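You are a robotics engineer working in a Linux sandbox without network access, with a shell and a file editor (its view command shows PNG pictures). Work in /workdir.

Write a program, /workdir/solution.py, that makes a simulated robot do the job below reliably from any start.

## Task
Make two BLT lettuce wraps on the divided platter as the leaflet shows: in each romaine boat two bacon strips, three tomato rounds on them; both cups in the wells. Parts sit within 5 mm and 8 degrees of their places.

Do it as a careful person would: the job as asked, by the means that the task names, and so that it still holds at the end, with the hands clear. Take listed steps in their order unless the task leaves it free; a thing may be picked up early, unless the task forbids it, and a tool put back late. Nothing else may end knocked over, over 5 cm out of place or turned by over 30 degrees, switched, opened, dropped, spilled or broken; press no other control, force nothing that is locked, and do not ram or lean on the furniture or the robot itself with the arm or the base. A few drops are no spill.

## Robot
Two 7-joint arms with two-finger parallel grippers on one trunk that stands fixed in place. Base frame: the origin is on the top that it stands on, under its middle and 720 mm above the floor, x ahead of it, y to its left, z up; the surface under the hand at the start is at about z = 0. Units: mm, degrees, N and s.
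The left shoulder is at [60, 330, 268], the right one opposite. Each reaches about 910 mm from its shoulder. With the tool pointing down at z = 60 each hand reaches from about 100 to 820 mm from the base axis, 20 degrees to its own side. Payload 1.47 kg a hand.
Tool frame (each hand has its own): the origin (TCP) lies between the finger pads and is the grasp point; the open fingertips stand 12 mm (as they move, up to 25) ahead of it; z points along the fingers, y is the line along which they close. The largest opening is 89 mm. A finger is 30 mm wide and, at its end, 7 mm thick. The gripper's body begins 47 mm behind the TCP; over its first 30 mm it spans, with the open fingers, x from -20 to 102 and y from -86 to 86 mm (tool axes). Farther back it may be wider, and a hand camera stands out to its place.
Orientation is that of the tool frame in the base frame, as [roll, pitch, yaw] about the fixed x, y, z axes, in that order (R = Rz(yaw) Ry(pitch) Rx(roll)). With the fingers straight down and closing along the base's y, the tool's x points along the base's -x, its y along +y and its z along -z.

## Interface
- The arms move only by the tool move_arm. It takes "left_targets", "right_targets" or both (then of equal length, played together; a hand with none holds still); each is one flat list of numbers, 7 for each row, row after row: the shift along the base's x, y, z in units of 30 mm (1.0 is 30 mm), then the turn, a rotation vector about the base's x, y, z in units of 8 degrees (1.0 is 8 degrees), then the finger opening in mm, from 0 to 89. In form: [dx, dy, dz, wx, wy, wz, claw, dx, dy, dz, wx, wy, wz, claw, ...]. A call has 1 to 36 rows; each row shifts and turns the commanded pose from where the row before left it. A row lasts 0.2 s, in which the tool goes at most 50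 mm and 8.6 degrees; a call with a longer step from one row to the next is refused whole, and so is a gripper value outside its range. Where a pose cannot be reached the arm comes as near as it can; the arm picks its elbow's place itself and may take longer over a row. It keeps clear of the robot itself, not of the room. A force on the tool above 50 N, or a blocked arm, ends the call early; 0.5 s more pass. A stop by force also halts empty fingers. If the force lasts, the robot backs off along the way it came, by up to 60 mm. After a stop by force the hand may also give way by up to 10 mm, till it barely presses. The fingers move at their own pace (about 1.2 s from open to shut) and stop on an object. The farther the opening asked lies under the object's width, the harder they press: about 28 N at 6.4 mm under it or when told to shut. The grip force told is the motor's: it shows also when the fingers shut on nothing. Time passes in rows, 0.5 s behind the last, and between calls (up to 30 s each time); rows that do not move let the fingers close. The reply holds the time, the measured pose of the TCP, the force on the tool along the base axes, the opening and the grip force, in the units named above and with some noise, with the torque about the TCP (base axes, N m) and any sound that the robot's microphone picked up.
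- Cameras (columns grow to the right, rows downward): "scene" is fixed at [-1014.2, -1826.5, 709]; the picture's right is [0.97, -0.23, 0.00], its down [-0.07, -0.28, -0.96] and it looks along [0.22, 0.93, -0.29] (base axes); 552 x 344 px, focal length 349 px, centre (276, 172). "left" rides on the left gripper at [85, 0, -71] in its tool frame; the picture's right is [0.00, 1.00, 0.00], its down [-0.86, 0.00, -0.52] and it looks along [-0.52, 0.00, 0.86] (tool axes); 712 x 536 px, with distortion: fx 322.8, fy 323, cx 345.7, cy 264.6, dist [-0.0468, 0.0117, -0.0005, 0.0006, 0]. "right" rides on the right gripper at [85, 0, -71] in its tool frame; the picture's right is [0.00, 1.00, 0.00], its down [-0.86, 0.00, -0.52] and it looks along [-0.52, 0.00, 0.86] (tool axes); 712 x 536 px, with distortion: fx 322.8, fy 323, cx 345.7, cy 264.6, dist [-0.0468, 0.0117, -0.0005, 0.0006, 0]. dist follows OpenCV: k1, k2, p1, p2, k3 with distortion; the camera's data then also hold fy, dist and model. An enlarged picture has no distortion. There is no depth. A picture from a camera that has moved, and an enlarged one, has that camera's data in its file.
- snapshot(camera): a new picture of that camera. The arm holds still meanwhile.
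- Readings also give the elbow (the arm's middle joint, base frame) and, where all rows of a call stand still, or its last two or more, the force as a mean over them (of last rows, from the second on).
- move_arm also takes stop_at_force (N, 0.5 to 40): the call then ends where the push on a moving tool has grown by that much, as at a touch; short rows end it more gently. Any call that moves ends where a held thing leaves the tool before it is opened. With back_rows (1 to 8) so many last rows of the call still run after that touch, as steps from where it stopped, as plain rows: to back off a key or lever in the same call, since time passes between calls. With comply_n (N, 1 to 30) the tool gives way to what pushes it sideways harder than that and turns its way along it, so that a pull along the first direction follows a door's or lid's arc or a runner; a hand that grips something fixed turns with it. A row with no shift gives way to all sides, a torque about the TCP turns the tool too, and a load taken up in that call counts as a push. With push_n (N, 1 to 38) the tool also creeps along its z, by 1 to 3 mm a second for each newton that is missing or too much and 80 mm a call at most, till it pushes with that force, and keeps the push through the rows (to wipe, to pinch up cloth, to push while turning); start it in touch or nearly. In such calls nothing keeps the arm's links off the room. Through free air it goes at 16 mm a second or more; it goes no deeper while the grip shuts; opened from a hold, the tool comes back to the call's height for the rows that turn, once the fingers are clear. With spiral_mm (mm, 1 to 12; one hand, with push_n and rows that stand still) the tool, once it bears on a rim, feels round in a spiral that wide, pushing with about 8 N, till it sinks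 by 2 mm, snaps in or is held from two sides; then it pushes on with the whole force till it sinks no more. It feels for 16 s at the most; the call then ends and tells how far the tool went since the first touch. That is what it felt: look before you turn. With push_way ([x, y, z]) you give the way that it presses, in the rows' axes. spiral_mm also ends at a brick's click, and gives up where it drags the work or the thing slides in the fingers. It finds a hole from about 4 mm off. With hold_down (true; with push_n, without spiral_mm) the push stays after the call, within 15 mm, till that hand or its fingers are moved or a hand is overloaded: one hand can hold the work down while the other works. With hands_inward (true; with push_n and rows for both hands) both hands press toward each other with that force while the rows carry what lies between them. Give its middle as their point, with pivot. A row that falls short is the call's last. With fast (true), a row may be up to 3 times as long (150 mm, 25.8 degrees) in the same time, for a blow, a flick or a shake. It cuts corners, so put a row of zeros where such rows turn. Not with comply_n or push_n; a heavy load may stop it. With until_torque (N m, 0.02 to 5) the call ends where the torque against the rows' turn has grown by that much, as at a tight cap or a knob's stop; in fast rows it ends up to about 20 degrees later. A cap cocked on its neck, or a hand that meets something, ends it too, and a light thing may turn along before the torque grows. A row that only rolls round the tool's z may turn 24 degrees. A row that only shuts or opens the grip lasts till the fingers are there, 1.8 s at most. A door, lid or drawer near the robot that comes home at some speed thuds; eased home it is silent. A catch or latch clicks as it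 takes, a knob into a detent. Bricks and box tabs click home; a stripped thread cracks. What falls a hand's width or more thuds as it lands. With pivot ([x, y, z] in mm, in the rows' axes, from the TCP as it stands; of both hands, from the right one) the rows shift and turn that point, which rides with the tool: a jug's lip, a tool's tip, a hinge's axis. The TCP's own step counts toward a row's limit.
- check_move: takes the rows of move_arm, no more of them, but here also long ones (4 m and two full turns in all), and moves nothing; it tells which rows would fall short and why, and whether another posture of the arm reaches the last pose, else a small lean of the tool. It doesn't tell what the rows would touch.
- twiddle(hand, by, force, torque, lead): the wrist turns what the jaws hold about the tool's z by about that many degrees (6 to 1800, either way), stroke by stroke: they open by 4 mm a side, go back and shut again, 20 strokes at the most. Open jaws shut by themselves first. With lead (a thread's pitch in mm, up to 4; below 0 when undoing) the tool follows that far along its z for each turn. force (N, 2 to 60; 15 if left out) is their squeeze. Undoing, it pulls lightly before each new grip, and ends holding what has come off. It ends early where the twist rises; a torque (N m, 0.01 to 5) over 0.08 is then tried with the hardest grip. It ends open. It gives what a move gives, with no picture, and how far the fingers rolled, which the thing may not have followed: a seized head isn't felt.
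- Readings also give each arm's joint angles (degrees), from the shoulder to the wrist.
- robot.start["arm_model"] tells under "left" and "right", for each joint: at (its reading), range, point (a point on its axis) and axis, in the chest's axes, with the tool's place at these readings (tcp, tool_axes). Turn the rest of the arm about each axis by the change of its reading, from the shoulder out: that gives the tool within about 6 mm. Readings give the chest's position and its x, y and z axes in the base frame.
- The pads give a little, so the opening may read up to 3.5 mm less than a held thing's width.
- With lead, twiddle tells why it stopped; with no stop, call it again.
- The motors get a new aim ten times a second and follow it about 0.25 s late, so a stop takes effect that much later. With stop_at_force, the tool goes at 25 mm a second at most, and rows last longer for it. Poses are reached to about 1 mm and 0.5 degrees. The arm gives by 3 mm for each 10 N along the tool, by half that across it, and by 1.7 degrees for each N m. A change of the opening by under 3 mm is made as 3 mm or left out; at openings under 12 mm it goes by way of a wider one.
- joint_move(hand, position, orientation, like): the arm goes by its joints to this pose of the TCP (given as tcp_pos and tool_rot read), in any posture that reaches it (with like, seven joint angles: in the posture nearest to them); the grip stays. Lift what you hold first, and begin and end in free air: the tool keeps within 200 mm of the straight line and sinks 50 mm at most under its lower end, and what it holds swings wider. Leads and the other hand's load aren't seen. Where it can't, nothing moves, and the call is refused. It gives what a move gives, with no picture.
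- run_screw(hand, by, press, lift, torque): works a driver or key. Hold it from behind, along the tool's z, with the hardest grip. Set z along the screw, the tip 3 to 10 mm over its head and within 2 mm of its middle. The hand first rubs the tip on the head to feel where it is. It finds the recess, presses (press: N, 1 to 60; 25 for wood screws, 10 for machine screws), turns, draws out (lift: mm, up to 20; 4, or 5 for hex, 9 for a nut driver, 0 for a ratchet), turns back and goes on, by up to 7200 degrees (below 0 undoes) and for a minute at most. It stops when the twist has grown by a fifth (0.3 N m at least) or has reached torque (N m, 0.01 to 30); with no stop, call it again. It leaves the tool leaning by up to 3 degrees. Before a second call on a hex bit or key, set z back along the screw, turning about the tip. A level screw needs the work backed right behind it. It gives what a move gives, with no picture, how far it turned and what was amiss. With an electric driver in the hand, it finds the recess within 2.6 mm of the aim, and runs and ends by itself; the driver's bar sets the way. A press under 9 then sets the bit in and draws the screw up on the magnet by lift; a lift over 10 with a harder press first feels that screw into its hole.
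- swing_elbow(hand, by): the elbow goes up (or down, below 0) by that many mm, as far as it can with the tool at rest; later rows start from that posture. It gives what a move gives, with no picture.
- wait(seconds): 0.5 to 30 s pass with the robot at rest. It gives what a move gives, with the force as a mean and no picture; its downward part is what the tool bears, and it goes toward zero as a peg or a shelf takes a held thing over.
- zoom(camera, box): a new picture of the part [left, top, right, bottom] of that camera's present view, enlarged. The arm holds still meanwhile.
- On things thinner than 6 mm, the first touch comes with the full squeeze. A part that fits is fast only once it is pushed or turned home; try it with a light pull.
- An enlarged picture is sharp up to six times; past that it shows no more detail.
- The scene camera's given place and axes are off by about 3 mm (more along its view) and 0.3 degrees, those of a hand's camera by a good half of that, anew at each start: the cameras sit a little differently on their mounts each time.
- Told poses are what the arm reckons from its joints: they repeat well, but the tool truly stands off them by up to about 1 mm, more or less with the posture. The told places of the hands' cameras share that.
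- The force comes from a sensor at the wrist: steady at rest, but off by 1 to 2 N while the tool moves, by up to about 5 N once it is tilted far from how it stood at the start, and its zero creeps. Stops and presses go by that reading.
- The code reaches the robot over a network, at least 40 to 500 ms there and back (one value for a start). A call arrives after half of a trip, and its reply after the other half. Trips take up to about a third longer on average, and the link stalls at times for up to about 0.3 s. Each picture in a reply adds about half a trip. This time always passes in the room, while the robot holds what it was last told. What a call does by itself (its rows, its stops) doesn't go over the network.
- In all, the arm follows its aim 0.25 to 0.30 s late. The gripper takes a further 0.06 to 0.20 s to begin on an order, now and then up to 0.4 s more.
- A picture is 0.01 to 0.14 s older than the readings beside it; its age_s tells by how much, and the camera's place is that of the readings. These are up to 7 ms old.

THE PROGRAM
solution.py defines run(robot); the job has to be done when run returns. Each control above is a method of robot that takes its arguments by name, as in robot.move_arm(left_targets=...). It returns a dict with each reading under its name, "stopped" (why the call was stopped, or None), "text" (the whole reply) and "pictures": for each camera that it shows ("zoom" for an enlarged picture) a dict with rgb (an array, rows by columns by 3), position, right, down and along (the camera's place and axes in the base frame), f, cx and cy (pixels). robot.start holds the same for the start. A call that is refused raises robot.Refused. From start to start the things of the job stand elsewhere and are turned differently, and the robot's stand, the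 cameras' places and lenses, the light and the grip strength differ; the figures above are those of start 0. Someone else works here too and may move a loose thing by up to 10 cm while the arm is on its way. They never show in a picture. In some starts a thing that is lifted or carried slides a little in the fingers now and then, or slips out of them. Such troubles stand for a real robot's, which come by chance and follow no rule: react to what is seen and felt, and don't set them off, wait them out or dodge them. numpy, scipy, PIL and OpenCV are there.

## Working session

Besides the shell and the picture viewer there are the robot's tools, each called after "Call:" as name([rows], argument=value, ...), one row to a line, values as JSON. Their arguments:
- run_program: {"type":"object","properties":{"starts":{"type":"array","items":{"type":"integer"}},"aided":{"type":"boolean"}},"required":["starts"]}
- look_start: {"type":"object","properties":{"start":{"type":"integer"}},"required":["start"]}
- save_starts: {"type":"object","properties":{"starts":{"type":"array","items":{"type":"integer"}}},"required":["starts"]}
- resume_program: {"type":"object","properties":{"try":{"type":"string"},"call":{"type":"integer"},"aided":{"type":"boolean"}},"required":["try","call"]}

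Start 0 reads:
t: 0.0
left_tcp_pos: [428.6, 174.0, 285.9]
left_tool_rot: [-180.0, 0.0, 180.0]
left_force: [0.0, 0.0, 0.0]
left_ft_torque: [0.0, 0.0, 0.0]
left_gripper_width: 88.9
left_finger_force: 0.0
left_joint angles: [39.3, -15.6, -14.5, 122.9, -4.1, 72.2, -153.5]
left_elbow: [44.8, 359.0, 564.1]
right_tcp_pos: [345.5, -184.8, 345.3]
right_tool_rot: [-179.9, 0.0, -179.9]
right_force: [0.0, 0.0, 0.0]
right_ft_torque: [0.0, 0.0, 0.0]
right_gripper_width: 88.9
right_finger_force: 0.0
right_joint angles: [60.2, -34.4, -23.6, 125.6, -13.2, 86.6, -138.9]
right_elbow: [16.0, -450.0, 537.1]
chest position: [0.2, 0.1, 268.1]
chest axes: [[1.0, 0.0004, 0.0], [-0.0004, 1.0, 0.0], [0.0, 0.0, 1.0]]
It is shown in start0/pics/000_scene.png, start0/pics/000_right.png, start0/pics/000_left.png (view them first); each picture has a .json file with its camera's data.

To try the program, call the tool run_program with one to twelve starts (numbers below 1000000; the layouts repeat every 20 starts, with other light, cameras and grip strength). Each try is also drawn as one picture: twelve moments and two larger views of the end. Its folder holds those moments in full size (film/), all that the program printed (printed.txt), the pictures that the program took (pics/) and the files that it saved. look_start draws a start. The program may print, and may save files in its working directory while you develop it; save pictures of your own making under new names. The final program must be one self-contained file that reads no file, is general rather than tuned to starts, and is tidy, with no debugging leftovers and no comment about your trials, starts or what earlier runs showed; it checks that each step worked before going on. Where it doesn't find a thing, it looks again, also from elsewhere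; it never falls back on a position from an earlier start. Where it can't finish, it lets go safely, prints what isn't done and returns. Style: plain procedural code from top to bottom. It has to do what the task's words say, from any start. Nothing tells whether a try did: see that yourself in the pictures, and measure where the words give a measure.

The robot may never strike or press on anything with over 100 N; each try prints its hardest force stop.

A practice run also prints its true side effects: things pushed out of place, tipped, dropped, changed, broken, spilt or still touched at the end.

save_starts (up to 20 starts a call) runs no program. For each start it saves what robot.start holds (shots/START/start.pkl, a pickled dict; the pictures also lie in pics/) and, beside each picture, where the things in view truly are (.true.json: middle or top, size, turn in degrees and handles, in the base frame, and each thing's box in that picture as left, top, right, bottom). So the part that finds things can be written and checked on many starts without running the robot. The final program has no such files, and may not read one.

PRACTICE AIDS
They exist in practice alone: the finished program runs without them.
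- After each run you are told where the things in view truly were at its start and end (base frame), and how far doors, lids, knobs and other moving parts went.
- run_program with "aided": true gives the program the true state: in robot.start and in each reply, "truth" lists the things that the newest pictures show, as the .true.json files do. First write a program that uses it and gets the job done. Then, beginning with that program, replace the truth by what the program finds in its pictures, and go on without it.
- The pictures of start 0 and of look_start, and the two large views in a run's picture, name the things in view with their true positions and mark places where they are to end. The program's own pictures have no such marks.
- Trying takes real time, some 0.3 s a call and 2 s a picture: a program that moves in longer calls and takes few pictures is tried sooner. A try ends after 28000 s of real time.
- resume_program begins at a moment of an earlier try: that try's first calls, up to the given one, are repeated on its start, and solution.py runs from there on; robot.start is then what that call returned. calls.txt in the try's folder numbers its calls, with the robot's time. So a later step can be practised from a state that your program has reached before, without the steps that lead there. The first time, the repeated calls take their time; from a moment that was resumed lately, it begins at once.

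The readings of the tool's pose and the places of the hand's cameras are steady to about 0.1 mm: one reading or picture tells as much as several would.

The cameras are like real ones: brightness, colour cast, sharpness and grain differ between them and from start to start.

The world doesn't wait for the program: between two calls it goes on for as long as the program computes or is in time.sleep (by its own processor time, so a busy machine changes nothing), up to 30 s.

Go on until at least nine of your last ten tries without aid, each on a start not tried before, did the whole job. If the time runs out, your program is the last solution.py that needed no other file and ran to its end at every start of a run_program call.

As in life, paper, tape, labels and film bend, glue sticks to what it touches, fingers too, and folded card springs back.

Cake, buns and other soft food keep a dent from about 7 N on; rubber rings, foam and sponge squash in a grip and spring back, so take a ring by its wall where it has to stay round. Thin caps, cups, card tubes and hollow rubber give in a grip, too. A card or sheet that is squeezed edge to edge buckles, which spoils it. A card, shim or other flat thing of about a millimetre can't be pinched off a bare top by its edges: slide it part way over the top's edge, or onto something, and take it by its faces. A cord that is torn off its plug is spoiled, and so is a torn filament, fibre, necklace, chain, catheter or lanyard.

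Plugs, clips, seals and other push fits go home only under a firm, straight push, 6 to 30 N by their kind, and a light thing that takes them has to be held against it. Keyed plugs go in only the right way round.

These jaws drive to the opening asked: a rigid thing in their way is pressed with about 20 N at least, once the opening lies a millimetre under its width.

```bash
cd /workdir; ls -laR . | head -50; cat start0/pics/*.json; nproc; free -g
```

```text
.:
total 16
drwxr-xr-x  4 agent agent 4096 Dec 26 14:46 .
drwxr-xr-x 22 root  root  4096 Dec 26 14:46 ..
drwxr-xr-x  2 agent agent 4096 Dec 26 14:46 pics
drwxr-xr-x  3 agent agent 4096 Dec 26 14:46 start0

./pics:
total 8
drwxr-xr-x 2 agent agent 4096 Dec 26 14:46 .
drwxr-xr-x 4 agent agent 4096 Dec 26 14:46 ..

./start0:
total 12
drwxr-xr-x 3 agent agent 4096 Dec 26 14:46 .
drwxr-xr-x 4 agent agent 4096 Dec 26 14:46 ..
drwxr-xr-x 2 agent agent 4096 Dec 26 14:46 pics

./start0/pics:
total 1364
drwxr-xr-x 2 agent agent   4096 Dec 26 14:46 .
drwxr-xr-x 3 agent agent   4096 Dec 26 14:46 ..
-rw-r--r-- 1 agent agent    268 Jan  1  1970 000_left.json
-rw-r--r-- 1 agent agent 558106 Jan  1  1970 000_left.png
-rw-r--r-- 1 agent agent    274 Jan  1  1970 000_right.json
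-rw-r--r-- 1 agent agent 532829 Jan  1  1970 000_right.png
-rw-r--r-- 1 agent agent    198 Jan  1  1970 000_scene.json
-rw-r--r-- 1 agent agent 276179 Jan  1  1970 000_scene.png
{"position": [343.9, 173.2, 357.2], "right": [0.0002, 1.0, 0.0005], "down": [0.8554, -0.0004, 0.518], "along": [0.518, 0.0003, -0.8554], "f": 322.8, "cx": 345.7, "cy": 264.6, "fy": 323.0, "dist": [-0.0468, 0.0117, -0.0005, 0.0006, 0], "model": "radial", "age_s": 0.04}{"position": [260.8, -185.2, 415.5], "right": [-0.0015, 1.0, -0.0009], "down": [0.8552, 0.0017, 0.5183], "along": [0.5183, -0.0001, -0.8552], "f": 322.8, "cx": 345.7, "cy": 264.6, "fy": 323.0, "dist": [-0.0468, 0.0117, -0.0005, 0.0006, 0], "model": "radial", "age_s": 0.019}{"position": [-1014.2, -1826.5, 709.0], "right": [0.9735, -0.2286, 0.0], "down": [-0.0669, -0.2847, -0.9563], "along": [0.2186, 0.931, -0.2925], "f": 349.4, "cx": 276.0, "cy": 172.0, "age_s": 0.084}2
               total        used        free      shared  buff/cache   available
Mem:               3           0           3           0           0           3
Swap:              0           0           0
```

View /workdir/start0/pics/000_scene.png

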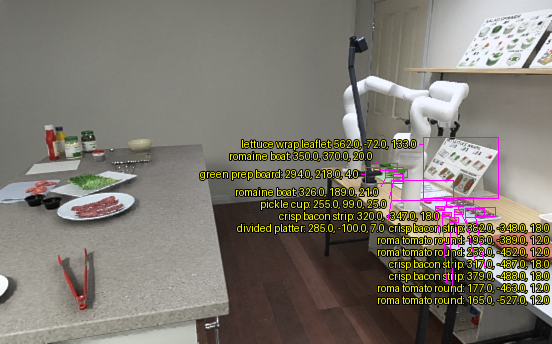

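View /workdir/start0/pics/000_right.png

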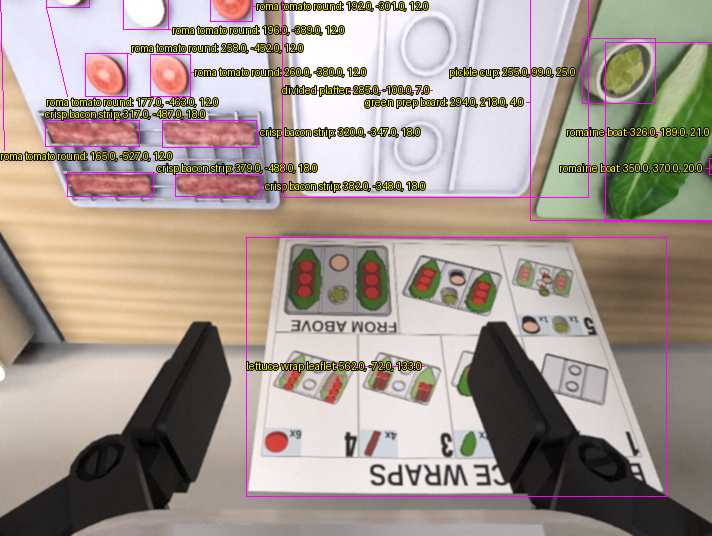

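View /workdir/start0/pics/000_left.png

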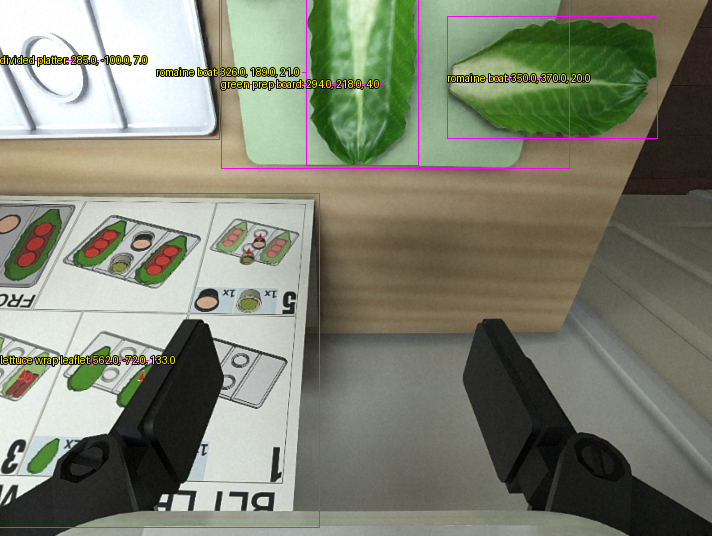

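Call:
save_starts(starts=[0,1,2,3,4,5,6,7,8,9,10,11,12,13,14,15,16,17,18,19])

```text
shots/0: start.pkl, pics/000_scene.true.json, pics/000_right.true.json, pics/000_left.true.json
shots/1: start.pkl, pics/000_scene.true.json, pics/000_right.true.json, pics/000_left.true.json
shots/2: start.pkl, pics/000_scene.true.json, pics/000_right.true.json, pics/000_left.true.json
shots/3: start.pkl, pics/000_scene.true.json, pics/000_right.true.json, pics/000_left.true.json
shots/4: start.pkl, pics/000_scene.true.json, pics/000_right.true.json, pics/000_left.true.json
shots/5: start.pkl, pics/000_scene.true.json, pics/000_right.true.json, pics/000_left.true.json
shots/6: start.pkl, pics/000_scene.true.json, pics/000_right.true.json, pics/000_left.true.json
shots/7: start.pkl, pics/000_scene.true.json, pics/000_right.true.json, pics/000_left.true.json
shots/8: start.pkl, pics/000_scene.true.json, pics/000_right.true.json, pics/000_left.true.json
shots/9: start.pkl, pics/000_scene.true.json, pics/000_right.true.json, pics/000_left.true.json
shots/10: start.pkl, pics/000_scene.true.json, pics/000_right.true.json, pics/000_left.true.json
shots/11: start.pkl, pics/000_scene.true.json, pics/000_right.true.json, pics/000_left.true.json
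shots/12: start.pkl, pics/000_scene.true.json, pics/000_right.true.json, pics/000_left.true.json
shots/13: start.pkl, pics/000_scene.true.json, pics/000_right.true.json, pics/000_left.true.json
shots/14: start.pkl, pics/000_scene.true.json, pics/000_right.true.json, pics/000_left.true.json
shots/15: start.pkl, pics/000_scene.true.json, pics/000_right.true.json, pics/000_left.true.json
shots/16: start.pkl, pics/000_scene.true.json, pics/000_right.true.json, pics/000_left.true.json
shots/17: start.pkl, pics/000_scene.true.json, pics/000_right.true.json, pics/000_left.true.json
shots/18: start.pkl, pics/000_scene.true.json, pics/000_right.true.json, pics/000_left.true.json
shots/19: start.pkl, pics/000_scene.true.json, pics/000_right.true.json, pics/000_left.true.json
```

```bash
cd /workdir; ls -R shots/0; cat shots/0/pics/*.true.json; python3 -c "
import pickle
s=pickle.load(open('shots/0/start.pkl','rb'))
for k,v in s.items():
    if k=='pictures':
        for c,p in v.items(): print(c,{a:(b if a!='rgb' else b.shape) for a,b in p.items()})
    else: print(k,v)
"; python3 -V; pip list 2>/dev/null
```

```text
shots/0:
pics
start.pkl

shots/0/pics:
000_left.json
000_left.png
000_left.true.json
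000_right.json
000_right.png
000_right.true.json
000_scene.json
000_scene.png
000_scene.true.json
{"time_s": 0.0, "things": [{"name": "romaine boat", "centre": [350.0, 370.0, 20.0], "size": [92.0, 196.0, 26.0], "yaw": -1.0, "tilt": 7, "foot_top_z": [-5.0, 45.0], "box": [447, 16, 657, 138]}, {"name": "crisp bacon strip", "centre": [320.0, -347.0, 18.0], "size": [27.0, 108.0, 4.0], "yaw": -1.0, "tilt": 0, "foot_top_z": [16.0, 20.0]}, {"name": "crisp bacon strip", "centre": [382.0, -348.0, 18.0], "size": [27.0, 108.0, 4.0], "yaw": -1.0, "tilt": 0, "foot_top_z": [16.0, 20.0]}, {"name": "roma tomato round", "centre": [196.0, -389.0, 12.0], "size": [40.0, 40.0, 8.0], "yaw": 50.0, "tilt": 0, "foot_top_z": [8.0, 16.0]}, {"name": "roma tomato round", "centre": [260.0, -380.0, 12.0], "size": [40.0, 40.0, 8.0], "yaw": -91.0, "tilt": 0, "foot_top_z": [8.0, 16.0]}, {"name": "roma tomato round", "centre": [258.0, -452.0, 12.0], "size": [40.0, 40.0, 8.0], "yaw": -91.0, "tilt": 0, "foot_top_z": [8.0, 16.0]}, {"name": "romaine boat", "centre": [326.0, 189.0, 21.0], "size": [92.0, 196.0, 26.0], "yaw": -91.0, "tilt": 0, "foot_top_z": [8.0, 34.0], "box": [306, -19, 418, 165]}, {"name": "crisp bacon strip", "centre": [317.0, -487.0, 18.0], "size": [27.0, 108.0, 4.0], "yaw": -1.0, "tilt": 0, "foot_top_z": [16.0, 20.0]}, {"name": "crisp bacon strip", "centre": [379.0, -488.0, 18.0], "size": [27.0, 108.0, 4.0], "yaw": -1.0, "tilt": 0, "foot_top_z": [16.0, 20.0]}, {"name": "roma tomato round", "centre": [177.0, -463.0, 12.0], "size": [40.0, 40.0, 8.0], "yaw": -76.0, "tilt": 0, "foot_top_z": [8.0, 16.0]}, {"name": "roma tomato round", "centre": [192.0, -301.0, 12.0], "size": [40.0, 40.0, 8.0], "yaw": 27.0, "tilt": 0, "foot_top_z": [8.0, 16.0]}, {"name": "roma tomato round", "centre": [165.0, -527.0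, 12.0], "size": [40.0, 40.0, 8.0], "yaw": 79.0, "tilt": 0, "foot_top_z": [8.0, 16.0]}, {"name": "pickle cup", "centre": [255.0, 99.0, 25.0], "size": [56.0, 56.0, 33.0], "yaw": 89.0, "tilt": 0, "foot_top_z": [8.0, 41.0]}, {"name": "green prep board", "centre": [294.0, 218.0, 4.0], "size": [286.0, 271.0, 8.0], "yaw": -91.0, "tilt": 0, "foot_top_z": [0.0, 8.0], "box": [221, -18, 569, 168]}, {"name": "lettuce wrap leaflet", "centre": [562.0, -72.0, 133.0], "size": [420.0, 193.0, 265.0], "yaw": -91.0, "tilt": 0, "foot_top_z": [0.0, 265.0], "box": [-23, 193, 319, 527]}, {"name": "divided platter", "centre": [285.0, -100.0, 7.0], "size": [294.0, 226.0, 14.0], "yaw": -90.0, "tilt": 0, "foot_top_z": [0.0, 14.0], "box": [-22, -18, 219, 139]}]}{"time_s": 0.0, "things": [{"name": "romaine boat", "centre": [350.0, 370.0, 20.0], "size": [92.0, 196.0, 26.0], "yaw": -1.0, "tilt": 7, "foot_top_z": [-5.0, 45.0], "box": [709, 158, 716, 174]}, {"name": "crisp bacon strip", "centre": [320.0, -347.0, 18.0], "size": [27.0, 108.0, 4.0], "yaw": -1.0, "tilt": 0, "foot_top_z": [16.0, 20.0], "box": [162, 120, 256, 147]}, {"name": "crisp bacon strip", "centre": [382.0, -348.0, 18.0], "size": [27.0, 108.0, 4.0], "yaw": -1.0, "tilt": 0, "foot_top_z": [16.0, 20.0], "box": [175, 174, 261, 196]}, {"name": "roma tomato round", "centre": [196.0, -389.0, 12.0], "size": [40.0, 40.0, 8.0], "yaw": 50.0, "tilt": 0, "foot_top_z": [8.0, 16.0], "box": [123, -17, 168, 29]}, {"name": "roma tomato round", "centre": [260.0, -380.0, 12.0], "size": [40.0, 40.0, 8.0], "yaw": -91.0, "tilt": 0, "foot_top_z": [8.0, 16.0], "box": [150, 54, 190, 96]}, {"name": "roma tomato round", "centre": [258.0, -452.0, 12.0], "size": [40.0, 40.0, 8.0], "yaw": -91.0, "tilt": 0, "foot_top_z": [8.0, 16.0], "box": [85, 53, 127, 96]}, {"name":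 "romaine boat", "centre": [326.0, 189.0, 21.0], "size": [92.0, 196.0, 26.0], "yaw": -91.0, "tilt": 0, "foot_top_z": [8.0, 34.0], "box": [605, 42, 716, 221]}, {"name": "crisp bacon strip", "centre": [317.0, -487.0, 18.0], "size": [27.0, 108.0, 4.0], "yaw": -1.0, "tilt": 0, "foot_top_z": [16.0, 20.0], "box": [45, 120, 139, 146]}, {"name": "crisp bacon strip", "centre": [379.0, -488.0, 18.0], "size": [27.0, 108.0, 4.0], "yaw": -1.0, "tilt": 0, "foot_top_z": [16.0, 20.0], "box": [67, 172, 153, 196]}, {"name": "roma tomato round", "centre": [177.0, -463.0, 12.0], "size": [40.0, 40.0, 8.0], "yaw": -76.0, "tilt": 0, "foot_top_z": [8.0, 16.0], "box": [46, -15, 89, 7]}, {"name": "roma tomato round", "centre": [192.0, -301.0, 12.0], "size": [40.0, 40.0, 8.0], "yaw": 27.0, "tilt": 0, "foot_top_z": [8.0, 16.0], "box": [210, -18, 252, 21]}, {"name": "roma tomato round", "centre": [165.0, -527.0, 12.0], "size": [40.0, 40.0, 8.0], "yaw": 79.0, "tilt": 0, "foot_top_z": [8.0, 16.0], "box": [-10, -14, 19, -8]}, {"name": "pickle cup", "centre": [255.0, 99.0, 25.0], "size": [56.0, 56.0, 33.0], "yaw": 89.0, "tilt": 0, "foot_top_z": [8.0, 41.0], "box": [582, 38, 655, 103]}, {"name": "green prep board", "centre": [294.0, 218.0, 4.0], "size": [286.0, 271.0, 8.0], "yaw": -91.0, "tilt": 0, "foot_top_z": [0.0, 8.0], "box": [530, -17, 716, 220]}, {"name": "lettuce wrap leaflet", "centre": [562.0, -72.0, 133.0], "size": [420.0, 193.0, 265.0], "yaw": -91.0, "tilt": 0, "foot_top_z": [0.0, 265.0], "box": [246, 237, 666, 496]}, {"name": "divided platter", "centre": [285.0, -100.0, 7.0], "size": [294.0, 226.0, 14.0], "yaw": -90.0, "tilt": 0, "foot_top_z": [0.0, 14.0], "box": [282, -19, 588, 197]}]}{"time_s": 0.0, "things": [{"name": "romaine boat", "centre": [350.0, 370.0, 20.0], "size": [92.0, 196.0, 26.0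], "yaw": -1.0, "tilt": 7, "foot_top_z": [-5.0, 45.0], "box": [379, 163, 397, 170]}, {"name": "crisp bacon strip", "centre": [320.0, -347.0, 18.0], "size": [27.0, 108.0, 4.0], "yaw": -1.0, "tilt": 0, "foot_top_z": [16.0, 20.0], "box": [446, 198, 463, 206]}, {"name": "crisp bacon strip", "centre": [382.0, -348.0, 18.0], "size": [27.0, 108.0, 4.0], "yaw": -1.0, "tilt": 0, "foot_top_z": [16.0, 20.0], "box": [457, 197, 473, 205]}, {"name": "roma tomato round", "centre": [196.0, -389.0, 12.0], "size": [40.0, 40.0, 8.0], "yaw": 50.0, "tilt": 0, "foot_top_z": [8.0, 16.0], "box": [435, 206, 444, 210]}, {"name": "roma tomato round", "centre": [260.0, -380.0, 12.0], "size": [40.0, 40.0, 8.0], "yaw": -91.0, "tilt": 0, "foot_top_z": [8.0, 16.0]}, {"name": "roma tomato round", "centre": [258.0, -452.0, 12.0], "size": [40.0, 40.0, 8.0], "yaw": -91.0, "tilt": 0, "foot_top_z": [8.0, 16.0], "box": [454, 209, 463, 214]}, {"name": "romaine boat", "centre": [326.0, 189.0, 21.0], "size": [92.0, 196.0, 26.0], "yaw": -91.0, "tilt": 0, "foot_top_z": [8.0, 34.0], "box": [385, 169, 407, 177]}, {"name": "crisp bacon strip", "centre": [317.0, -487.0, 18.0], "size": [27.0, 108.0, 4.0], "yaw": -1.0, "tilt": 0, "foot_top_z": [16.0, 20.0], "box": [465, 208, 484, 217]}, {"name": "crisp bacon strip", "centre": [379.0, -488.0, 18.0], "size": [27.0, 108.0, 4.0], "yaw": -1.0, "tilt": 0, "foot_top_z": [16.0, 20.0], "box": [475, 207, 495, 216]}, {"name": "roma tomato round", "centre": [177.0, -463.0, 12.0], "size": [40.0, 40.0, 8.0], "yaw": -76.0, "tilt": 0, "foot_top_z": [8.0, 16.0], "box": [442, 212, 451, 216]}, {"name": "roma tomato round", "centre": [192.0, -301.0, 12.0], "size": [40.0, 40.0, 8.0], "yaw": 27.0, "tilt": 0, "foot_top_z": [8.0, 16.0]}, {"name": "roma tomato round", "centre": [165.0, -527.0,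 12.0], "size": [40.0, 40.0, 8.0], "yaw": 79.0, "tilt": 0, "foot_top_z": [8.0, 16.0], "box": [449, 217, 458, 222]}, {"name": "pickle cup", "centre": [255.0, 99.0, 25.0], "size": [56.0, 56.0, 33.0], "yaw": 89.0, "tilt": 0, "foot_top_z": [8.0, 41.0], "box": [393, 174, 402, 181]}, {"name": "green prep board", "centre": [294.0, 218.0, 4.0], "size": [286.0, 271.0, 8.0], "yaw": -91.0, "tilt": 0, "foot_top_z": [0.0, 8.0], "box": [365, 167, 403, 183]}, {"name": "lettuce wrap leaflet", "centre": [562.0, -72.0, 133.0], "size": [420.0, 193.0, 265.0], "yaw": -91.0, "tilt": 0, "foot_top_z": [0.0, 265.0], "box": [423, 137, 498, 198]}, {"name": "divided platter", "centre": [285.0, -100.0, 7.0], "size": [294.0, 226.0, 14.0], "yaw": -90.0, "tilt": 0, "foot_top_z": [0.0, 14.0], "box": [391, 180, 453, 200]}]}stopped None
text t: 0.0
left_tcp_pos: [428.6, 174.0, 285.9]
left_tool_rot: [-180.0, 0.0, 180.0]
left_force: [0.0, 0.0, 0.0]
left_ft_torque: [0.0, 0.0, 0.0]
left_gripper_width: 88.9
left_finger_force: 0.0
left_joint angles: [39.3, -15.6, -14.5, 122.9, -4.1, 72.2, -153.5]
left_elbow: [44.8, 359.0, 564.1]
right_tcp_pos: [345.5, -184.8, 345.3]
right_tool_rot: [-179.9, 0.0, -179.9]
right_force: [0.0, 0.0, 0.0]
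right_ft_torque: [0.0, 0.0, 0.0]
right_gripper_width: 88.9
right_finger_force: 0.0
right_joint angles: [60.2, -34.4, -23.6, 125.6, -13.2, 86.6, -138.9]
right_elbow: [16.0, -450.0, 537.1]
chest position: [0.2, 0.1, 268.1]
chest axes: [[1.0, 0.0004, 0.0], [-0.0004, 1.0, 0.0], [0.0, 0.0, 1.0]]
t 0.0
left_tcp_pos [428.6, 174.0, 285.9]
left_tool_rot [-180.0, 0.0, 180.0]
left_force [0.0, 0.0, 0.0]
left_ft_torque [0.0, 0.0, 0.0]
left_gripper_width 88.9
left_finger_force 0.0
left_joint angles [39.3, -15.6, -14.5, 122.9, -4.1, 72.2, -153.5]
left_elbow [44.8, 359.0, 564.1]
right_tcp_pos [345.5, -184.8, 345.3]
right_tool_rot [-179.9, 0.0, -179.9]
right_force [0.0, 0.0, 0.0]
right_ft_torque [0.0, 0.0, 0.0]
right_gripper_width 88.9
right_finger_force 0.0
right_joint angles [60.2, -34.4, -23.6, 125.6, -13.2, 86.6, -138.9]
right_elbow [16.0, -450.0, 537.1]
chest position [0.2, 0.1, 268.1]
chest axes [[1.0, 0.0004, 0.0], [-0.0004, 1.0, 0.0], [0.0, 0.0, 1.0]]
scene {'position': array([-1014.2, -1826.5,   709. ]), 'right': array([ 0.9735, -0.2286,  0.    ]), 'down': array([-0.0669, -0.2847, -0.9563]), 'along': array([ 0.2186,  0.931 , -0.2925]), 'f': 349.4, 'cx': 276.0, 'cy': 172.0, 'age_s': 0.084, 'rgb': (344, 552, 3)}
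right {'position': array([ 260.8, -185.2,  415.5]), 'right': array([-1.5e-03,  1.0e+00, -9.0e-04]), 'down': array([0.8552, 0.0017, 0.5183]), 'along': array([ 5.183e-01, -1.000e-04, -8.552e-01]), 'f': 322.8, 'cx': 345.7, 'cy': 264.6, 'fy': 323.0, 'dist': array([-0.0468,  0.0117, -0.0005,  0.0006,  0.    ]), 'model': 'radial', 'age_s': 0.019, 'rgb': (536, 712, 3)}
left {'position': array([343.9, 173.2, 357.2]), 'right': array([2.e-04, 1.e+00, 5.e-04]), 'down': array([ 8.554e-01, -4.000e-04,  5.180e-01]), 'along': array([ 5.180e-01,  3.000e-04, -8.554e-01]), 'f': 322.8, 'cx': 345.7, 'cy': 264.6, 'fy': 323.0, 'dist': array([-0.0468,  0.0117, -0.0005,  0.0006,  0.    ]), 'model': 'radial', 'age_s': 0.04, 'rgb': (536, 712, 3)}
arm_model {'left': {'at': [39.25, -15.58, -14.47, 122.94, -4.05, 72.19, -153.5], 'range': [[-175.0, 175.0], [-116.0, 118.0], [-175.0, 175.0], [-3.0, 181.0], [-175.0, 175.0], [-95.0, 178.0], [-175.0, 175.0]], 'point': [[60.0, 330.0, 0.0], [60.0, 330.0, 0.0], [-0.9, 379.8, 282.3], [45.3, 359.0, 295.9], [360.6, 207.6, 264.9], [360.6, 207.6, 264.9], [428.7, 173.7, 167.9]], 'axis': [[0.0, 0.0, -1.0], [0.6328, 0.7744, 0.0], [0.208, -0.1699, -0.9633], [0.4263, 0.9021, -0.0671], [-0.8519, 0.4253, 0.3056], [0.4468, 0.8946, 0.0002], [-0.0003, -0.0001, 1.0]], 'slides': [False, False, False, False, False, False, False], 'tcp': [428.7, 173.7, 18.1], 'tool_axes': [[-1.0, 0.0007, -0.0003], [0.0007, 1.0, 0.0001], [0.0003, 0.0001, -1.0]]}, 'right': {'at': [60.19, -34.39, -23.58, 125.58, -13.16, 86.62, -138.9], 'range': [[-175.0, 175.0], [-116.0, 118.0], [-175.0, 175.0], [-3.0, 181.0], [-175.0, 175.0], [-95.0, 178.0], [-175.0, 175.0]], 'point': [[60.0, -330.0, 0.0], [60.0, -330.0, 0.0], [-22.3, -473.6, 241.8], [15.7, -449.6, 269.0], [288.0, -234.7, 324.1], [288.0, -234.7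, 324.1], [345.2, -184.8, 227.1]], 'axis': [[0.0, 0.0, 1.0], [-0.8677, 0.4971, 0.0], [-0.2807, -0.4901, 0.8253], [-0.6312, 0.742, 0.2259], [0.7514, 0.6572, -0.0591], [-0.6584, 0.7526, -0.0015], [0.0008, -0.0012, -1.0]], 'slides': [False, False, False, False, False, False, False], 'tcp': [345.4, -185.0, 77.3], 'tool_axes': [[-1.0, -0.0014, -0.0008], [-0.0014, 1.0, -0.0012], [0.0008, -0.0012, -1.0]]}}
Python 3.13.15
```

```bash
cd /workdir; cat > summ.py <<'E'
import json,sys,pickle
for i in range(20):
    s=pickle.load(open(f'shots/{i}/start.pkl','rb'))
    T={}
    for c in ['scene','left','right']:
        for t in json.load(open(f'shots/{i}/pics/000_{c}.true.json'))['things']:
            T[(t['name'],tuple(t['centre']))]=t
    print('---',i,s['left_tcp_pos'],s['left_tool_rot'],s['right_tcp_pos'],s['right_tool_rot'],s['chest position'])
    names=sorted(set(k[0] for k in T))
    for n in names:
        L=[t for k,t in T.items() if k[0]==n]
        print('  ',n,L[0]['size'],' | '.join(f"{[int(x) for x in t['centre']]} y{t['yaw']:.0f}"+(f" t{t['tilt']}" if t['tilt'] else '') for t in L))
E
python3 summ.py
```

```text
--- 0 [428.6, 174.0, 285.9] [-180.0, 0.0, 180.0] [345.5, -184.8, 345.3] [-179.9, 0.0, -179.9] [0.2, 0.1, 268.1]
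   crisp bacon strip [27.0, 108.0, 4.0] [320, -347, 18] y-1 | [382, -348, 18] y-1 | [317, -487, 18] y-1 | [379, -488, 18] y-1
   divided platter [294.0, 226.0, 14.0] [285, -100, 7] y-90
   green prep board [286.0, 271.0, 8.0] [294, 218, 4] y-91
   lettuce wrap leaflet [420.0, 193.0, 265.0] [562, -72, 133] y-91
   pickle cup [56.0, 56.0, 33.0] [255, 99, 25] y89
   roma tomato round [40.0, 40.0, 8.0] [196, -389, 12] y50 | [260, -380, 12] y-91 | [258, -452, 12] y-91 | [177, -463, 12] y-76 | [192, -301, 12] y27 | [165, -527, 12] y79
   romaine boat [92.0, 196.0, 26.0] [350, 370, 20] y-1 t7 | [326, 189, 21] y-91
--- 1 [447.4, 263.3, 300.4] [-180.0, 0.0, -180.0] [446.9, -119.8, 263.3] [-180.0, -0.1, 180.0] [0.2, 0.0, 268.1]
   bacon rack board [286.0, 256.0, 16.0] [295, -365, 8] y-90
   crisp bacon strip [27.0, 108.0, 4.0] [327, -295, 18] y0 | [389, -295, 18] y0 | [327, -435, 18] y0 | [389, -435, 18] y0
   divided platter [294.0, 226.0, 14.0] [285, -50, 7] y-90
   green prep board [286.0, 271.0, 8.0] [300, 265, 4] y-90
   lettuce wrap leaflet [420.0, 193.0, 265.0] [555, -50, 133] y-90
   roma tomato round [40.0, 40.0, 8.0] [234, -235, 12] y95 | [263, -384, 12] y127 | [260, -456, 12] y145 | [194, -477, 12] y155 | [199, -293, 12] y-90 | [163, -365, 11] y115 t21
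   romaine boat [92.0, 196.0, 26.0] [392, 418, 20] y107 t9 | [388, 229, 21] y95
--- 2 [368.5, 134.1, 338.5] [180.0, 0.0, -180.0] [424.9, -184.0, 238.2] [179.8, -0.1, -180.0] [0.1, -0.1, 268.1]
   bacon rack board [286.0, 256.0, 16.0] [356, -361, 8] y-89
   crisp bacon strip [27.0, 108.0, 4.0] [387, -290, 18] y1 | [449, -290, 18] y1 | [388, -430, 18] y1 | [450, -429, 18] y1
   divided platter [294.0, 226.0, 14.0] [335, -50, 7] y-90
   lettuce wrap leaflet [420.0, 193.0, 265.0] [609, -69, 133] y-92
   pickle cup [56.0, 56.0, 33.0] [248, 173, 25] y-90
   roma tomato round [40.0, 40.0, 8.0] [326, -306, 12] y-72 | [317, -367, 12] y83 | [329, -469, 12] y-89 | [223, -269, 11] y-155 t21 | [215, -332, 9] y-89 t15
   romaine boat [92.0, 196.0, 26.0] [410, 376, 21] y-70 | [382, 237, 21] y-90
   special sauce cup [56.0, 56.0, 33.0] [235, 274, 25] y-83
--- 3 [407.7, 218.8, 280.2] [180.0, 0.0, -179.9] [437.9, -150.0, 247.2] [-180.0, 0.0, -180.0] [-0.0, 0.1, 267.9]
   bacon rack board [286.0, 256.0, 16.0] [345, -365, 8] y-90
   crisp bacon strip [27.0, 108.0, 4.0] [377, -295, 18] y0 | [439, -295, 18] y0 | [377, -435, 18] y0 | [439, -435, 18] y0
   divided platter [294.0, 226.0, 14.0] [335, -50, 7] y-90
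   green prep board [286.0, 271.0, 8.0] [353, 263, 4] y-90
   lettuce wrap leaflet [420.0, 193.0, 265.0] [605, -50, 133] y-90
   pickle cup [56.0, 56.0, 33.0] [224, 176, 25] y149
   roma tomato round [40.0, 40.0, 8.0] [319, -271, 12] y171 | [317, -401, 12] y-90 | [317, -473, 12] y-90
   romaine boat [92.0, 196.0, 26.0] [360, 418, 19] y74 t9 | [384, 235, 21] y-90
   special sauce cup [56.0, 56.0, 33.0] [251, 297, 25] y-90
--- 4 [409.8, 215.9, 320.2] [180.0, 0.0, -179.9] [430.2, -169.8, 284.7] [179.9, 0.0, 180.0] [0.3, -0.0, 268.0]
   crisp bacon strip [27.0, 108.0, 4.0] [376, -287, 18] y1 | [438, -286, 18] y1 | [378, -427, 18] y1 | [440, -426, 18] y1
   divided platter [294.0, 226.0, 14.0] [335, -50, 7] y-90
   green prep board [286.0, 271.0, 8.0] [329, 282, 4] y-87
   lettuce wrap leaflet [420.0, 193.0, 265.0] [599, -48, 133] y-86
   pickle cup [56.0, 56.0, 33.0] [245, 207, 25] y-74
   roma tomato round [40.0, 40.0, 8.0] [272, -251, 12] y30 | [324, -361, 12] y151 | [212, -424, 10] y-89 t19 | [319, -466, 12] y-89 | [210, -265, 10] y-89 t19 | [203, -353, 9] y26 t14
   romaine boat [92.0, 196.0, 26.0] [355, 377, 21] y-87 | [418, 266, 21] y88
--- 5 [406.5, 222.3, 297.7] [180.0, 0.0, -179.9] [384.3, -75.5, 320.8] [180.0, 0.0, 180.0] [-0.1, -0.0, 268.0]
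   crisp bacon strip [27.0, 108.0, 4.0] [377, -295, 18] y0 | [439, -295, 18] y0 | [377, -435, 18] y0 | [439, -435, 18] y0
   green prep board [286.0, 271.0, 8.0] [350, 265, 4] y-90
   lettuce wrap leaflet [420.0, 193.0, 265.0] [604, -86, 133] y-91
   pickle cup [56.0, 56.0, 33.0] [208, 178, 23] y-156 t23
   roma tomato round [40.0, 40.0, 8.0] [317, -257, 12] y-90 | [317, -329, 12] y-90 | [318, -471, 12] y-163 | [251, -435, 12] y76 | [227, -238, 12] y-107 | [256, -305, 12] y-148
   romaine boat [92.0, 196.0, 26.0] [411, 424, 20] y178 t4 | [382, 237, 21] y-90
   special sauce cup [56.0, 56.0, 33.0] [248, 298, 25] y-90
--- 6 [389.0, 48.4, 306.1] [-180.0, 0.0, -179.8] [373.4, -273.7, 322.2] [-180.0, 0.1, -180.0] [0.2, -0.1, 268.0]
   crisp bacon strip [27.0, 108.0, 4.0] [369, -396, 18] y-1 | [431, -397, 18] y-1 | [367, -536, 18] y-1 | [429, -537, 18] y-1
   green prep board [286.0, 271.0, 8.0] [335, 156, 4] y-90
   lettuce wrap leaflet [420.0, 193.0, 265.0] [604, -198, 133] y-88
   pickle cup [56.0, 56.0, 33.0] [213, 61, 25] y58
   roma tomato round [40.0, 40.0, 8.0] [310, -357, 12] y-91 | [309, -429, 12] y-91 | [308, -501, 12] y-91 | [260, -569, 12] y-56 | [241, -392, 12] y-91 | [240, -463, 12] y-91
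   romaine boat [92.0, 196.0, 26.0] [459, 278, 21] y-74 | [367, 128, 21] y-90
   special sauce cup [56.0, 56.0, 33.0] [234, 190, 25] y-90
--- 7 [504.8, 365.6, 277.8] [180.0, 0.0, -180.0] [389.5, -38.6, 284.6] [180.0, 0.0, -179.9] [0.0, 0.1, 268.0]
   crisp bacon strip [27.0, 108.0, 4.0] [377, -195, 18] y0 | [439, -195, 18] y0 | [377, -335, 18] y0 | [439, -335, 18] y0
   divided platter [294.0, 226.0, 14.0] [335, 50, 7] y-90
   green prep board [286.0, 271.0, 8.0] [350, 365, 4] y-90
   lettuce wrap leaflet [420.0, 193.0, 265.0] [599, -16, 133] y-89
   pickle cup [56.0, 56.0, 33.0] [248, 273, 25] y-90
   roma tomato round [40.0, 40.0, 8.0] [237, -372, 12] y99 | [319, -247, 12] y-90 | [317, -301, 12] y-90 | [317, -373, 12] y-90 | [226, -174, 12] y162 | [248, -307, 12] y-139
   romaine boat [92.0, 196.0, 26.0] [382, 459, 21] y-90 | [382, 337, 21] y-90
--- 8 [415.1, 203.9, 281.6] [180.0, 0.0, -180.0] [372.6, -121.6, 332.6] [-180.0, 0.0, -180.0] [-0.1, 0.1, 268.1]
   crisp bacon strip [27.0, 108.0, 4.0] [357, -312, 18] y-10 | [418, -322, 18] y-10 | [333, -450, 18] y-10 | [394, -460, 18] y-10
   green prep board [286.0, 271.0, 8.0] [350, 265, 4] y-90
   lettuce wrap leaflet [420.0, 193.0, 265.0] [591, -164, 133] y-91
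   pickle cup [56.0, 56.0, 33.0] [251, 144, 25] y-106
   roma tomato round [40.0, 40.0, 8.0] [305, -264, 12] y-100 | [292, -335, 12] y-100 | [206, -459, 12] y169 | [267, -477, 12] y-100 | [229, -273, 12] y73 | [253, -396, 12] y116
   romaine boat [92.0, 196.0, 26.0] [426, 424, 18] y91 t10 | [382, 237, 21] y-90
   special sauce cup [56.0, 56.0, 33.0] [248, 298, 25] y-90
--- 9 [394.6, 242.0, 310.5] [-180.0, 0.0, 180.0] [380.9, -89.4, 331.1] [180.0, 0.0, 180.0] [-0.1, -0.1, 267.9]
   crisp bacon strip [27.0, 108.0, 4.0] [377, -295, 18] y0 | [439, -295, 18] y0 | [377, -435, 18] y0 | [439, -435, 18] y0
   green prep board [286.0, 271.0, 8.0] [339, 277, 4] y-91
   lettuce wrap leaflet [420.0, 193.0, 265.0] [604, -86, 133] y-90
   pickle cup [56.0, 56.0, 33.0] [235, 188, 25] y-91
   roma tomato round [40.0, 40.0, 8.0] [317, -257, 12] y-90 | [317, -329, 12] y-90 | [220, -277, 12] y-39 | [317, -473, 12] y-90 | [224, -361, 12] y78 | [228, -436, 12] y58
   romaine boat [92.0, 196.0, 26.0] [436, 425, 20] y-151 t5 | [371, 248, 21] y-91
   special sauce cup [56.0, 56.0, 33.0] [226, 262, 25] y92
--- 10 [468.6, 222.7, 248.2] [180.0, 0.1, -179.9] [438.2, -147.1, 238.9] [179.9, 0.0, -179.9] [-0.1, 0.0, 268.0]
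   crisp bacon strip [27.0, 108.0, 4.0] [370, -331, 18] y-6 | [431, -337, 18] y-6 | [355, -470, 18] y-6 | [416, -477, 18] y-6
   divided platter [294.0, 226.0, 14.0] [335, -50, 7] y-90
   green prep board [286.0, 271.0, 8.0] [347, 258, 4] y-89
   lettuce wrap leaflet [420.0, 193.0, 265.0] [609, -57, 133] y-92
   pickle cup [56.0, 56.0, 33.0] [202, 168, 22] y-143 t17
   roma tomato round [40.0, 40.0, 8.0] [314, -286, 12] y-96 | [307, -358, 12] y-96 | [299, -430, 12] y-96 | [219, -477, 12] y-167 | [244, -406, 12] y-82
   romaine boat [92.0, 196.0, 26.0] [398, 406, 20] y80 t11 | [380, 230, 21] y-89
   special sauce cup [56.0, 56.0, 33.0] [245, 289, 25] y-89
--- 11 [406.6, 221.2, 329.1] [-180.0, 0.0, 180.0] [441.7, -136.6, 289.7] [-179.9, -0.1, -179.9] [0.0, -0.0, 267.8]
   bacon rack board [286.0, 256.0, 16.0] [345, -365, 8] y-90
   crisp bacon strip [27.0, 108.0, 4.0] [377, -295, 18] y0 | [439, -295, 18] y0 | [377, -435, 18] y0 | [439, -435, 18] y0
   divided platter [294.0, 226.0, 14.0] [335, -50, 7] y-90
   green prep board [286.0, 271.0, 8.0] [319, 262, 4] y-88
   lettuce wrap leaflet [420.0, 193.0, 265.0] [606, 42, 133] y-87
   roma tomato round [40.0, 40.0, 8.0] [307, -239, 12] y76 | [288, -302, 12] y-95 | [288, -405, 12] y-92 | [317, -473, 12] y-90 | [214, -299, 11] y-16 t23 | [206, -411, 9] y-1 t16
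   romaine boat [92.0, 196.0, 26.0] [321, 414, 20] y-96 t11 | [352, 235, 21] y-88
--- 12 [358.0, 156.8, 338.7] [180.0, 0.1, -180.0] [430.3, -170.1, 274.3] [-180.0, 0.1, -179.9] [-0.1, -0.1, 267.9]
   crisp bacon strip [27.0, 108.0, 4.0] [385, -331, 18] y-9 | [446, -341, 18] y-9 | [362, -469, 18] y-9 | [423, -479, 18] y-9
   divided platter [294.0, 226.0, 14.0] [335, -50, 7] y-90
   green prep board [286.0, 271.0, 8.0] [350, 265, 4] y-90
   lettuce wrap leaflet [420.0, 193.0, 265.0] [615, -56, 133] y-89
   pickle cup [56.0, 56.0, 33.0] [248, 173, 25] y-90
   roma tomato round [40.0, 40.0, 8.0] [328, -265, 12] y3 | [320, -355, 12] y-99 | [304, -478, 12] y146 | [227, -443, 12] y-143 | [247, -379, 12] y-99
   romaine boat [92.0, 196.0, 26.0] [397, 374, 21] y92 | [441, 264, 21] y-89
   special sauce cup [56.0, 56.0, 33.0] [248, 298, 25] y-90
--- 13 [444.4, 290.7, 279.3] [179.9, 0.0, 180.0] [368.3, -133.2, 337.4] [179.9, 0.0, -180.0] [0.1, 0.0, 267.9]
   crisp bacon strip [27.0, 108.0, 4.0] [365, -300, 18] y0 | [427, -299, 18] y0 | [366, -440, 18] y0 | [428, -439, 18] y0
   green prep board [286.0, 271.0, 8.0] [354, 268, 4] y-91
   lettuce wrap leaflet [420.0, 193.0, 265.0] [600, -139, 133] y-91
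   pickle cup [56.0, 56.0, 33.0] [236, 202, 25] y127
   roma tomato round [40.0, 40.0, 8.0] [305, -262, 12] y-90 | [305, -334, 12] y-90 | [242, -478, 12] y31 | [306, -478, 12] y-90 | [304, -412, 12] y166 | [207, -315, 12] y-46
   romaine boat [92.0, 196.0, 26.0] [301, 417, 20] y104 t10 | [386, 240, 21] y-91
   special sauce cup [56.0, 56.0, 33.0] [253, 302, 25] y-91
--- 14 [396.4, 239.2, 292.7] [180.0, 0.0, -180.0] [445.4, -122.8, 282.0] [179.9, 0.0, -180.0] [-0.1, 0.1, 268.1]
   bacon rack board [286.0, 256.0, 16.0] [348, -340, 8] y-89
   crisp bacon strip [27.0, 108.0, 4.0] [378, -270, 18] y1 | [440, -268, 18] y1 | [382, -410, 18] y1 | [444, -408, 18] y1
   divided platter [294.0, 226.0, 14.0] [335, 0, 7] y-90
   green prep board [286.0, 271.0, 8.0] [350, 315, 4] y-90
   lettuce wrap leaflet [420.0, 193.0, 265.0] [608, 40, 133] y-89
   roma tomato round [40.0, 40.0, 8.0] [237, -295, 12] y76 | [319, -305, 12] y-89 | [322, -229, 12] y59 | [313, -391, 12] y-137 | [215, -414, 10] y-149 t19 | [209, -219, 10] y-92 t17
   romaine boat [92.0, 196.0, 26.0] [382, 409, 21] y-90 | [382, 287, 21] y-90
--- 15 [358.0, 293.7, 336.3] [179.9, 0.0, 180.0] [460.2, -46.7, 256.7] [-180.0, -0.1, 180.0] [0.1, 0.2, 268.1]
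   crisp bacon strip [27.0, 108.0, 4.0] [373, -195, 18] y-2 | [435, -198, 18] y-2 | [368, -335, 18] y-2 | [430, -337, 18] y-2
   divided platter [294.0, 226.0, 14.0] [335, 50, 7] y-90
   lettuce wrap leaflet [420.0, 193.0, 265.0] [605, 50, 133] y-90
   pickle cup [56.0, 56.0, 33.0] [221, 263, 25] y-31
   roma tomato round [40.0, 40.0, 8.0] [238, -361, 12] y150 | [230, -134, 12] y-4 | [309, -299, 12] y-92 | [307, -371, 12] y-92 | [246, -188, 12] y-92 | [203, -281, 10] y136 t18
   romaine boat [92.0, 196.0, 26.0] [382, 459, 21] y-90 | [382, 337, 21] y-90
   special sauce cup [56.0, 56.0, 33.0] [248, 398, 25] y-90
--- 16 [395.1, 241.7, 321.1] [180.0, 0.0, -179.9] [476.3, -119.1, 239.6] [180.0, 0.1, -180.0] [-0.1, -0.1, 268.1]
   crisp bacon strip [27.0, 108.0, 4.0] [377, -295, 18] y0 | [439, -295, 18] y0 | [377, -435, 18] y0 | [439, -435, 18] y0
   divided platter [294.0, 226.0, 14.0] [335, -50, 7] y-90
   lettuce wrap leaflet [420.0, 193.0, 265.0] [611, -107, 133] y-90
   pickle cup [56.0, 56.0, 33.0] [221, 153, 25] y-93
   roma tomato round [40.0, 40.0, 8.0] [288, -267, 12] y174 | [317, -329, 12] y-90 | [317, -401, 12] y-90 | [283, -477, 12] y24 | [221, -298, 12] y172 | [251, -387, 12] y-45
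   romaine boat [92.0, 196.0, 26.0] [396, 391, 21] y46 | [423, 220, 21] y-89
   special sauce cup [56.0, 56.0, 33.0] [248, 298, 25] y-90
--- 17 [436.4, 153.8, 244.3] [180.0, -0.1, -179.9] [411.7, -212.8, 258.7] [-179.8, 0.3, -179.5] [0.1, -0.0, 267.8]
   bacon rack board [286.0, 256.0, 16.0] [295, -415, 8] y-90
   crisp bacon strip [27.0, 108.0, 4.0] [327, -345, 18] y0 | [389, -345, 18] y0 | [327, -485, 18] y0 | [389, -485, 18] y0
   divided platter [294.0, 226.0, 14.0] [285, -100, 7] y-90
   green prep board [286.0, 271.0, 8.0] [300, 208, 4] y-89
   lettuce wrap leaflet [420.0, 193.0, 265.0] [560, -148, 133] y-91
   pickle cup [56.0, 56.0, 33.0] [199, 114, 25] y-89
   roma tomato round [40.0, 40.0, 8.0] [172, -514, 12] y-106 | [269, -415, 12] y-27 | [242, -529, 12] y20 | [258, -341, 12] y-90
   romaine boat [92.0, 196.0, 26.0] [395, 360, 20] y121 t7 | [332, 180, 21] y-89
--- 18 [423.8, 186.4, 237.9] [-180.0, 0.0, 180.0] [549.6, -330.5, 237.6] [180.0, 0.0, 179.9] [0.1, 0.1, 267.9]
   crisp bacon strip [27.0, 108.0, 4.0] [329, -298, 18] y1 | [391, -297, 18] y1 | [332, -438, 18] y1 | [394, -437, 18] y1
   green prep board [286.0, 271.0, 8.0] [285, 272, 4] y-93
   lettuce wrap leaflet [420.0, 193.0, 265.0] [553, -61, 133] y-92
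   pickle cup [56.0, 56.0, 33.0] [179, 185, 25] y-93
   roma tomato round [40.0, 40.0, 8.0] [269, -262, 12] y-89 | [163, -377, 10] y38 t17 | [253, -351, 12] y93 | [251, -465, 12] y33 | [201, -299, 12] y-89 | [176, -452, 12] y-163
   romaine boat [92.0, 196.0, 26.0] [408, 407, 21] y-74 | [316, 243, 21] y-93
   special sauce cup [56.0, 56.0, 33.0] [168, 304, 25] y173
--- 19 [366.2, 138.9, 343.2] [180.0, 0.0, -180.0] [399.3, -233.9, 291.4] [180.0, 0.1, -180.0] [0.1, -0.1, 268.0]
   crisp bacon strip [27.0, 108.0, 4.0] [364, -354, 18] y-1 | [426, -355, 18] y-1 | [362, -494, 18] y-1 | [424, -495, 18] y-1
   divided platter [294.0, 226.0, 14.0] [335, -100, 7] y-90
   green prep board [286.0, 271.0, 8.0] [350, 215, 4] y-90
   lettuce wrap leaflet [420.0, 193.0, 265.0] [610, -58, 133] y-92
   pickle cup [56.0, 56.0, 33.0] [218, 89, 25] y1
   roma tomato round [40.0, 40.0, 8.0] [288, -321, 12] y-84 | [281, -397, 12] y-66 | [303, -459, 12] y-91 | [206, -524, 12] y162 | [213, -455, 12] y-37
   romaine boat [92.0, 196.0, 26.0] [285, 367, 20] y-36 t6 | [382, 187, 21] y-90
   special sauce cup [56.0, 56.0, 33.0] [228, 210, 25] y10
```

```bash
cd /workdir; mkdir -p v; python3 -c "
import pickle,numpy as np
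from PIL import Image
for j in range(0,20,4):
    rows=[]
    for i in range(j,j+4,2):
        r=[]
        for k in (i,i+1):
            s=pickle.load(open(f'shots/{k}/start.pkl','rb'))
            r+= [s['pictures'][c]['rgb'][::-1,::-1] for c in ('left','right')]
        rows.append(np.hstack(r[:2])); rows.append(np.hstack(r[2:]))
    Image.fromarray(np.vstack(rows)).save(f'v/st{j}.png')
"
```

```text
(no output)
```

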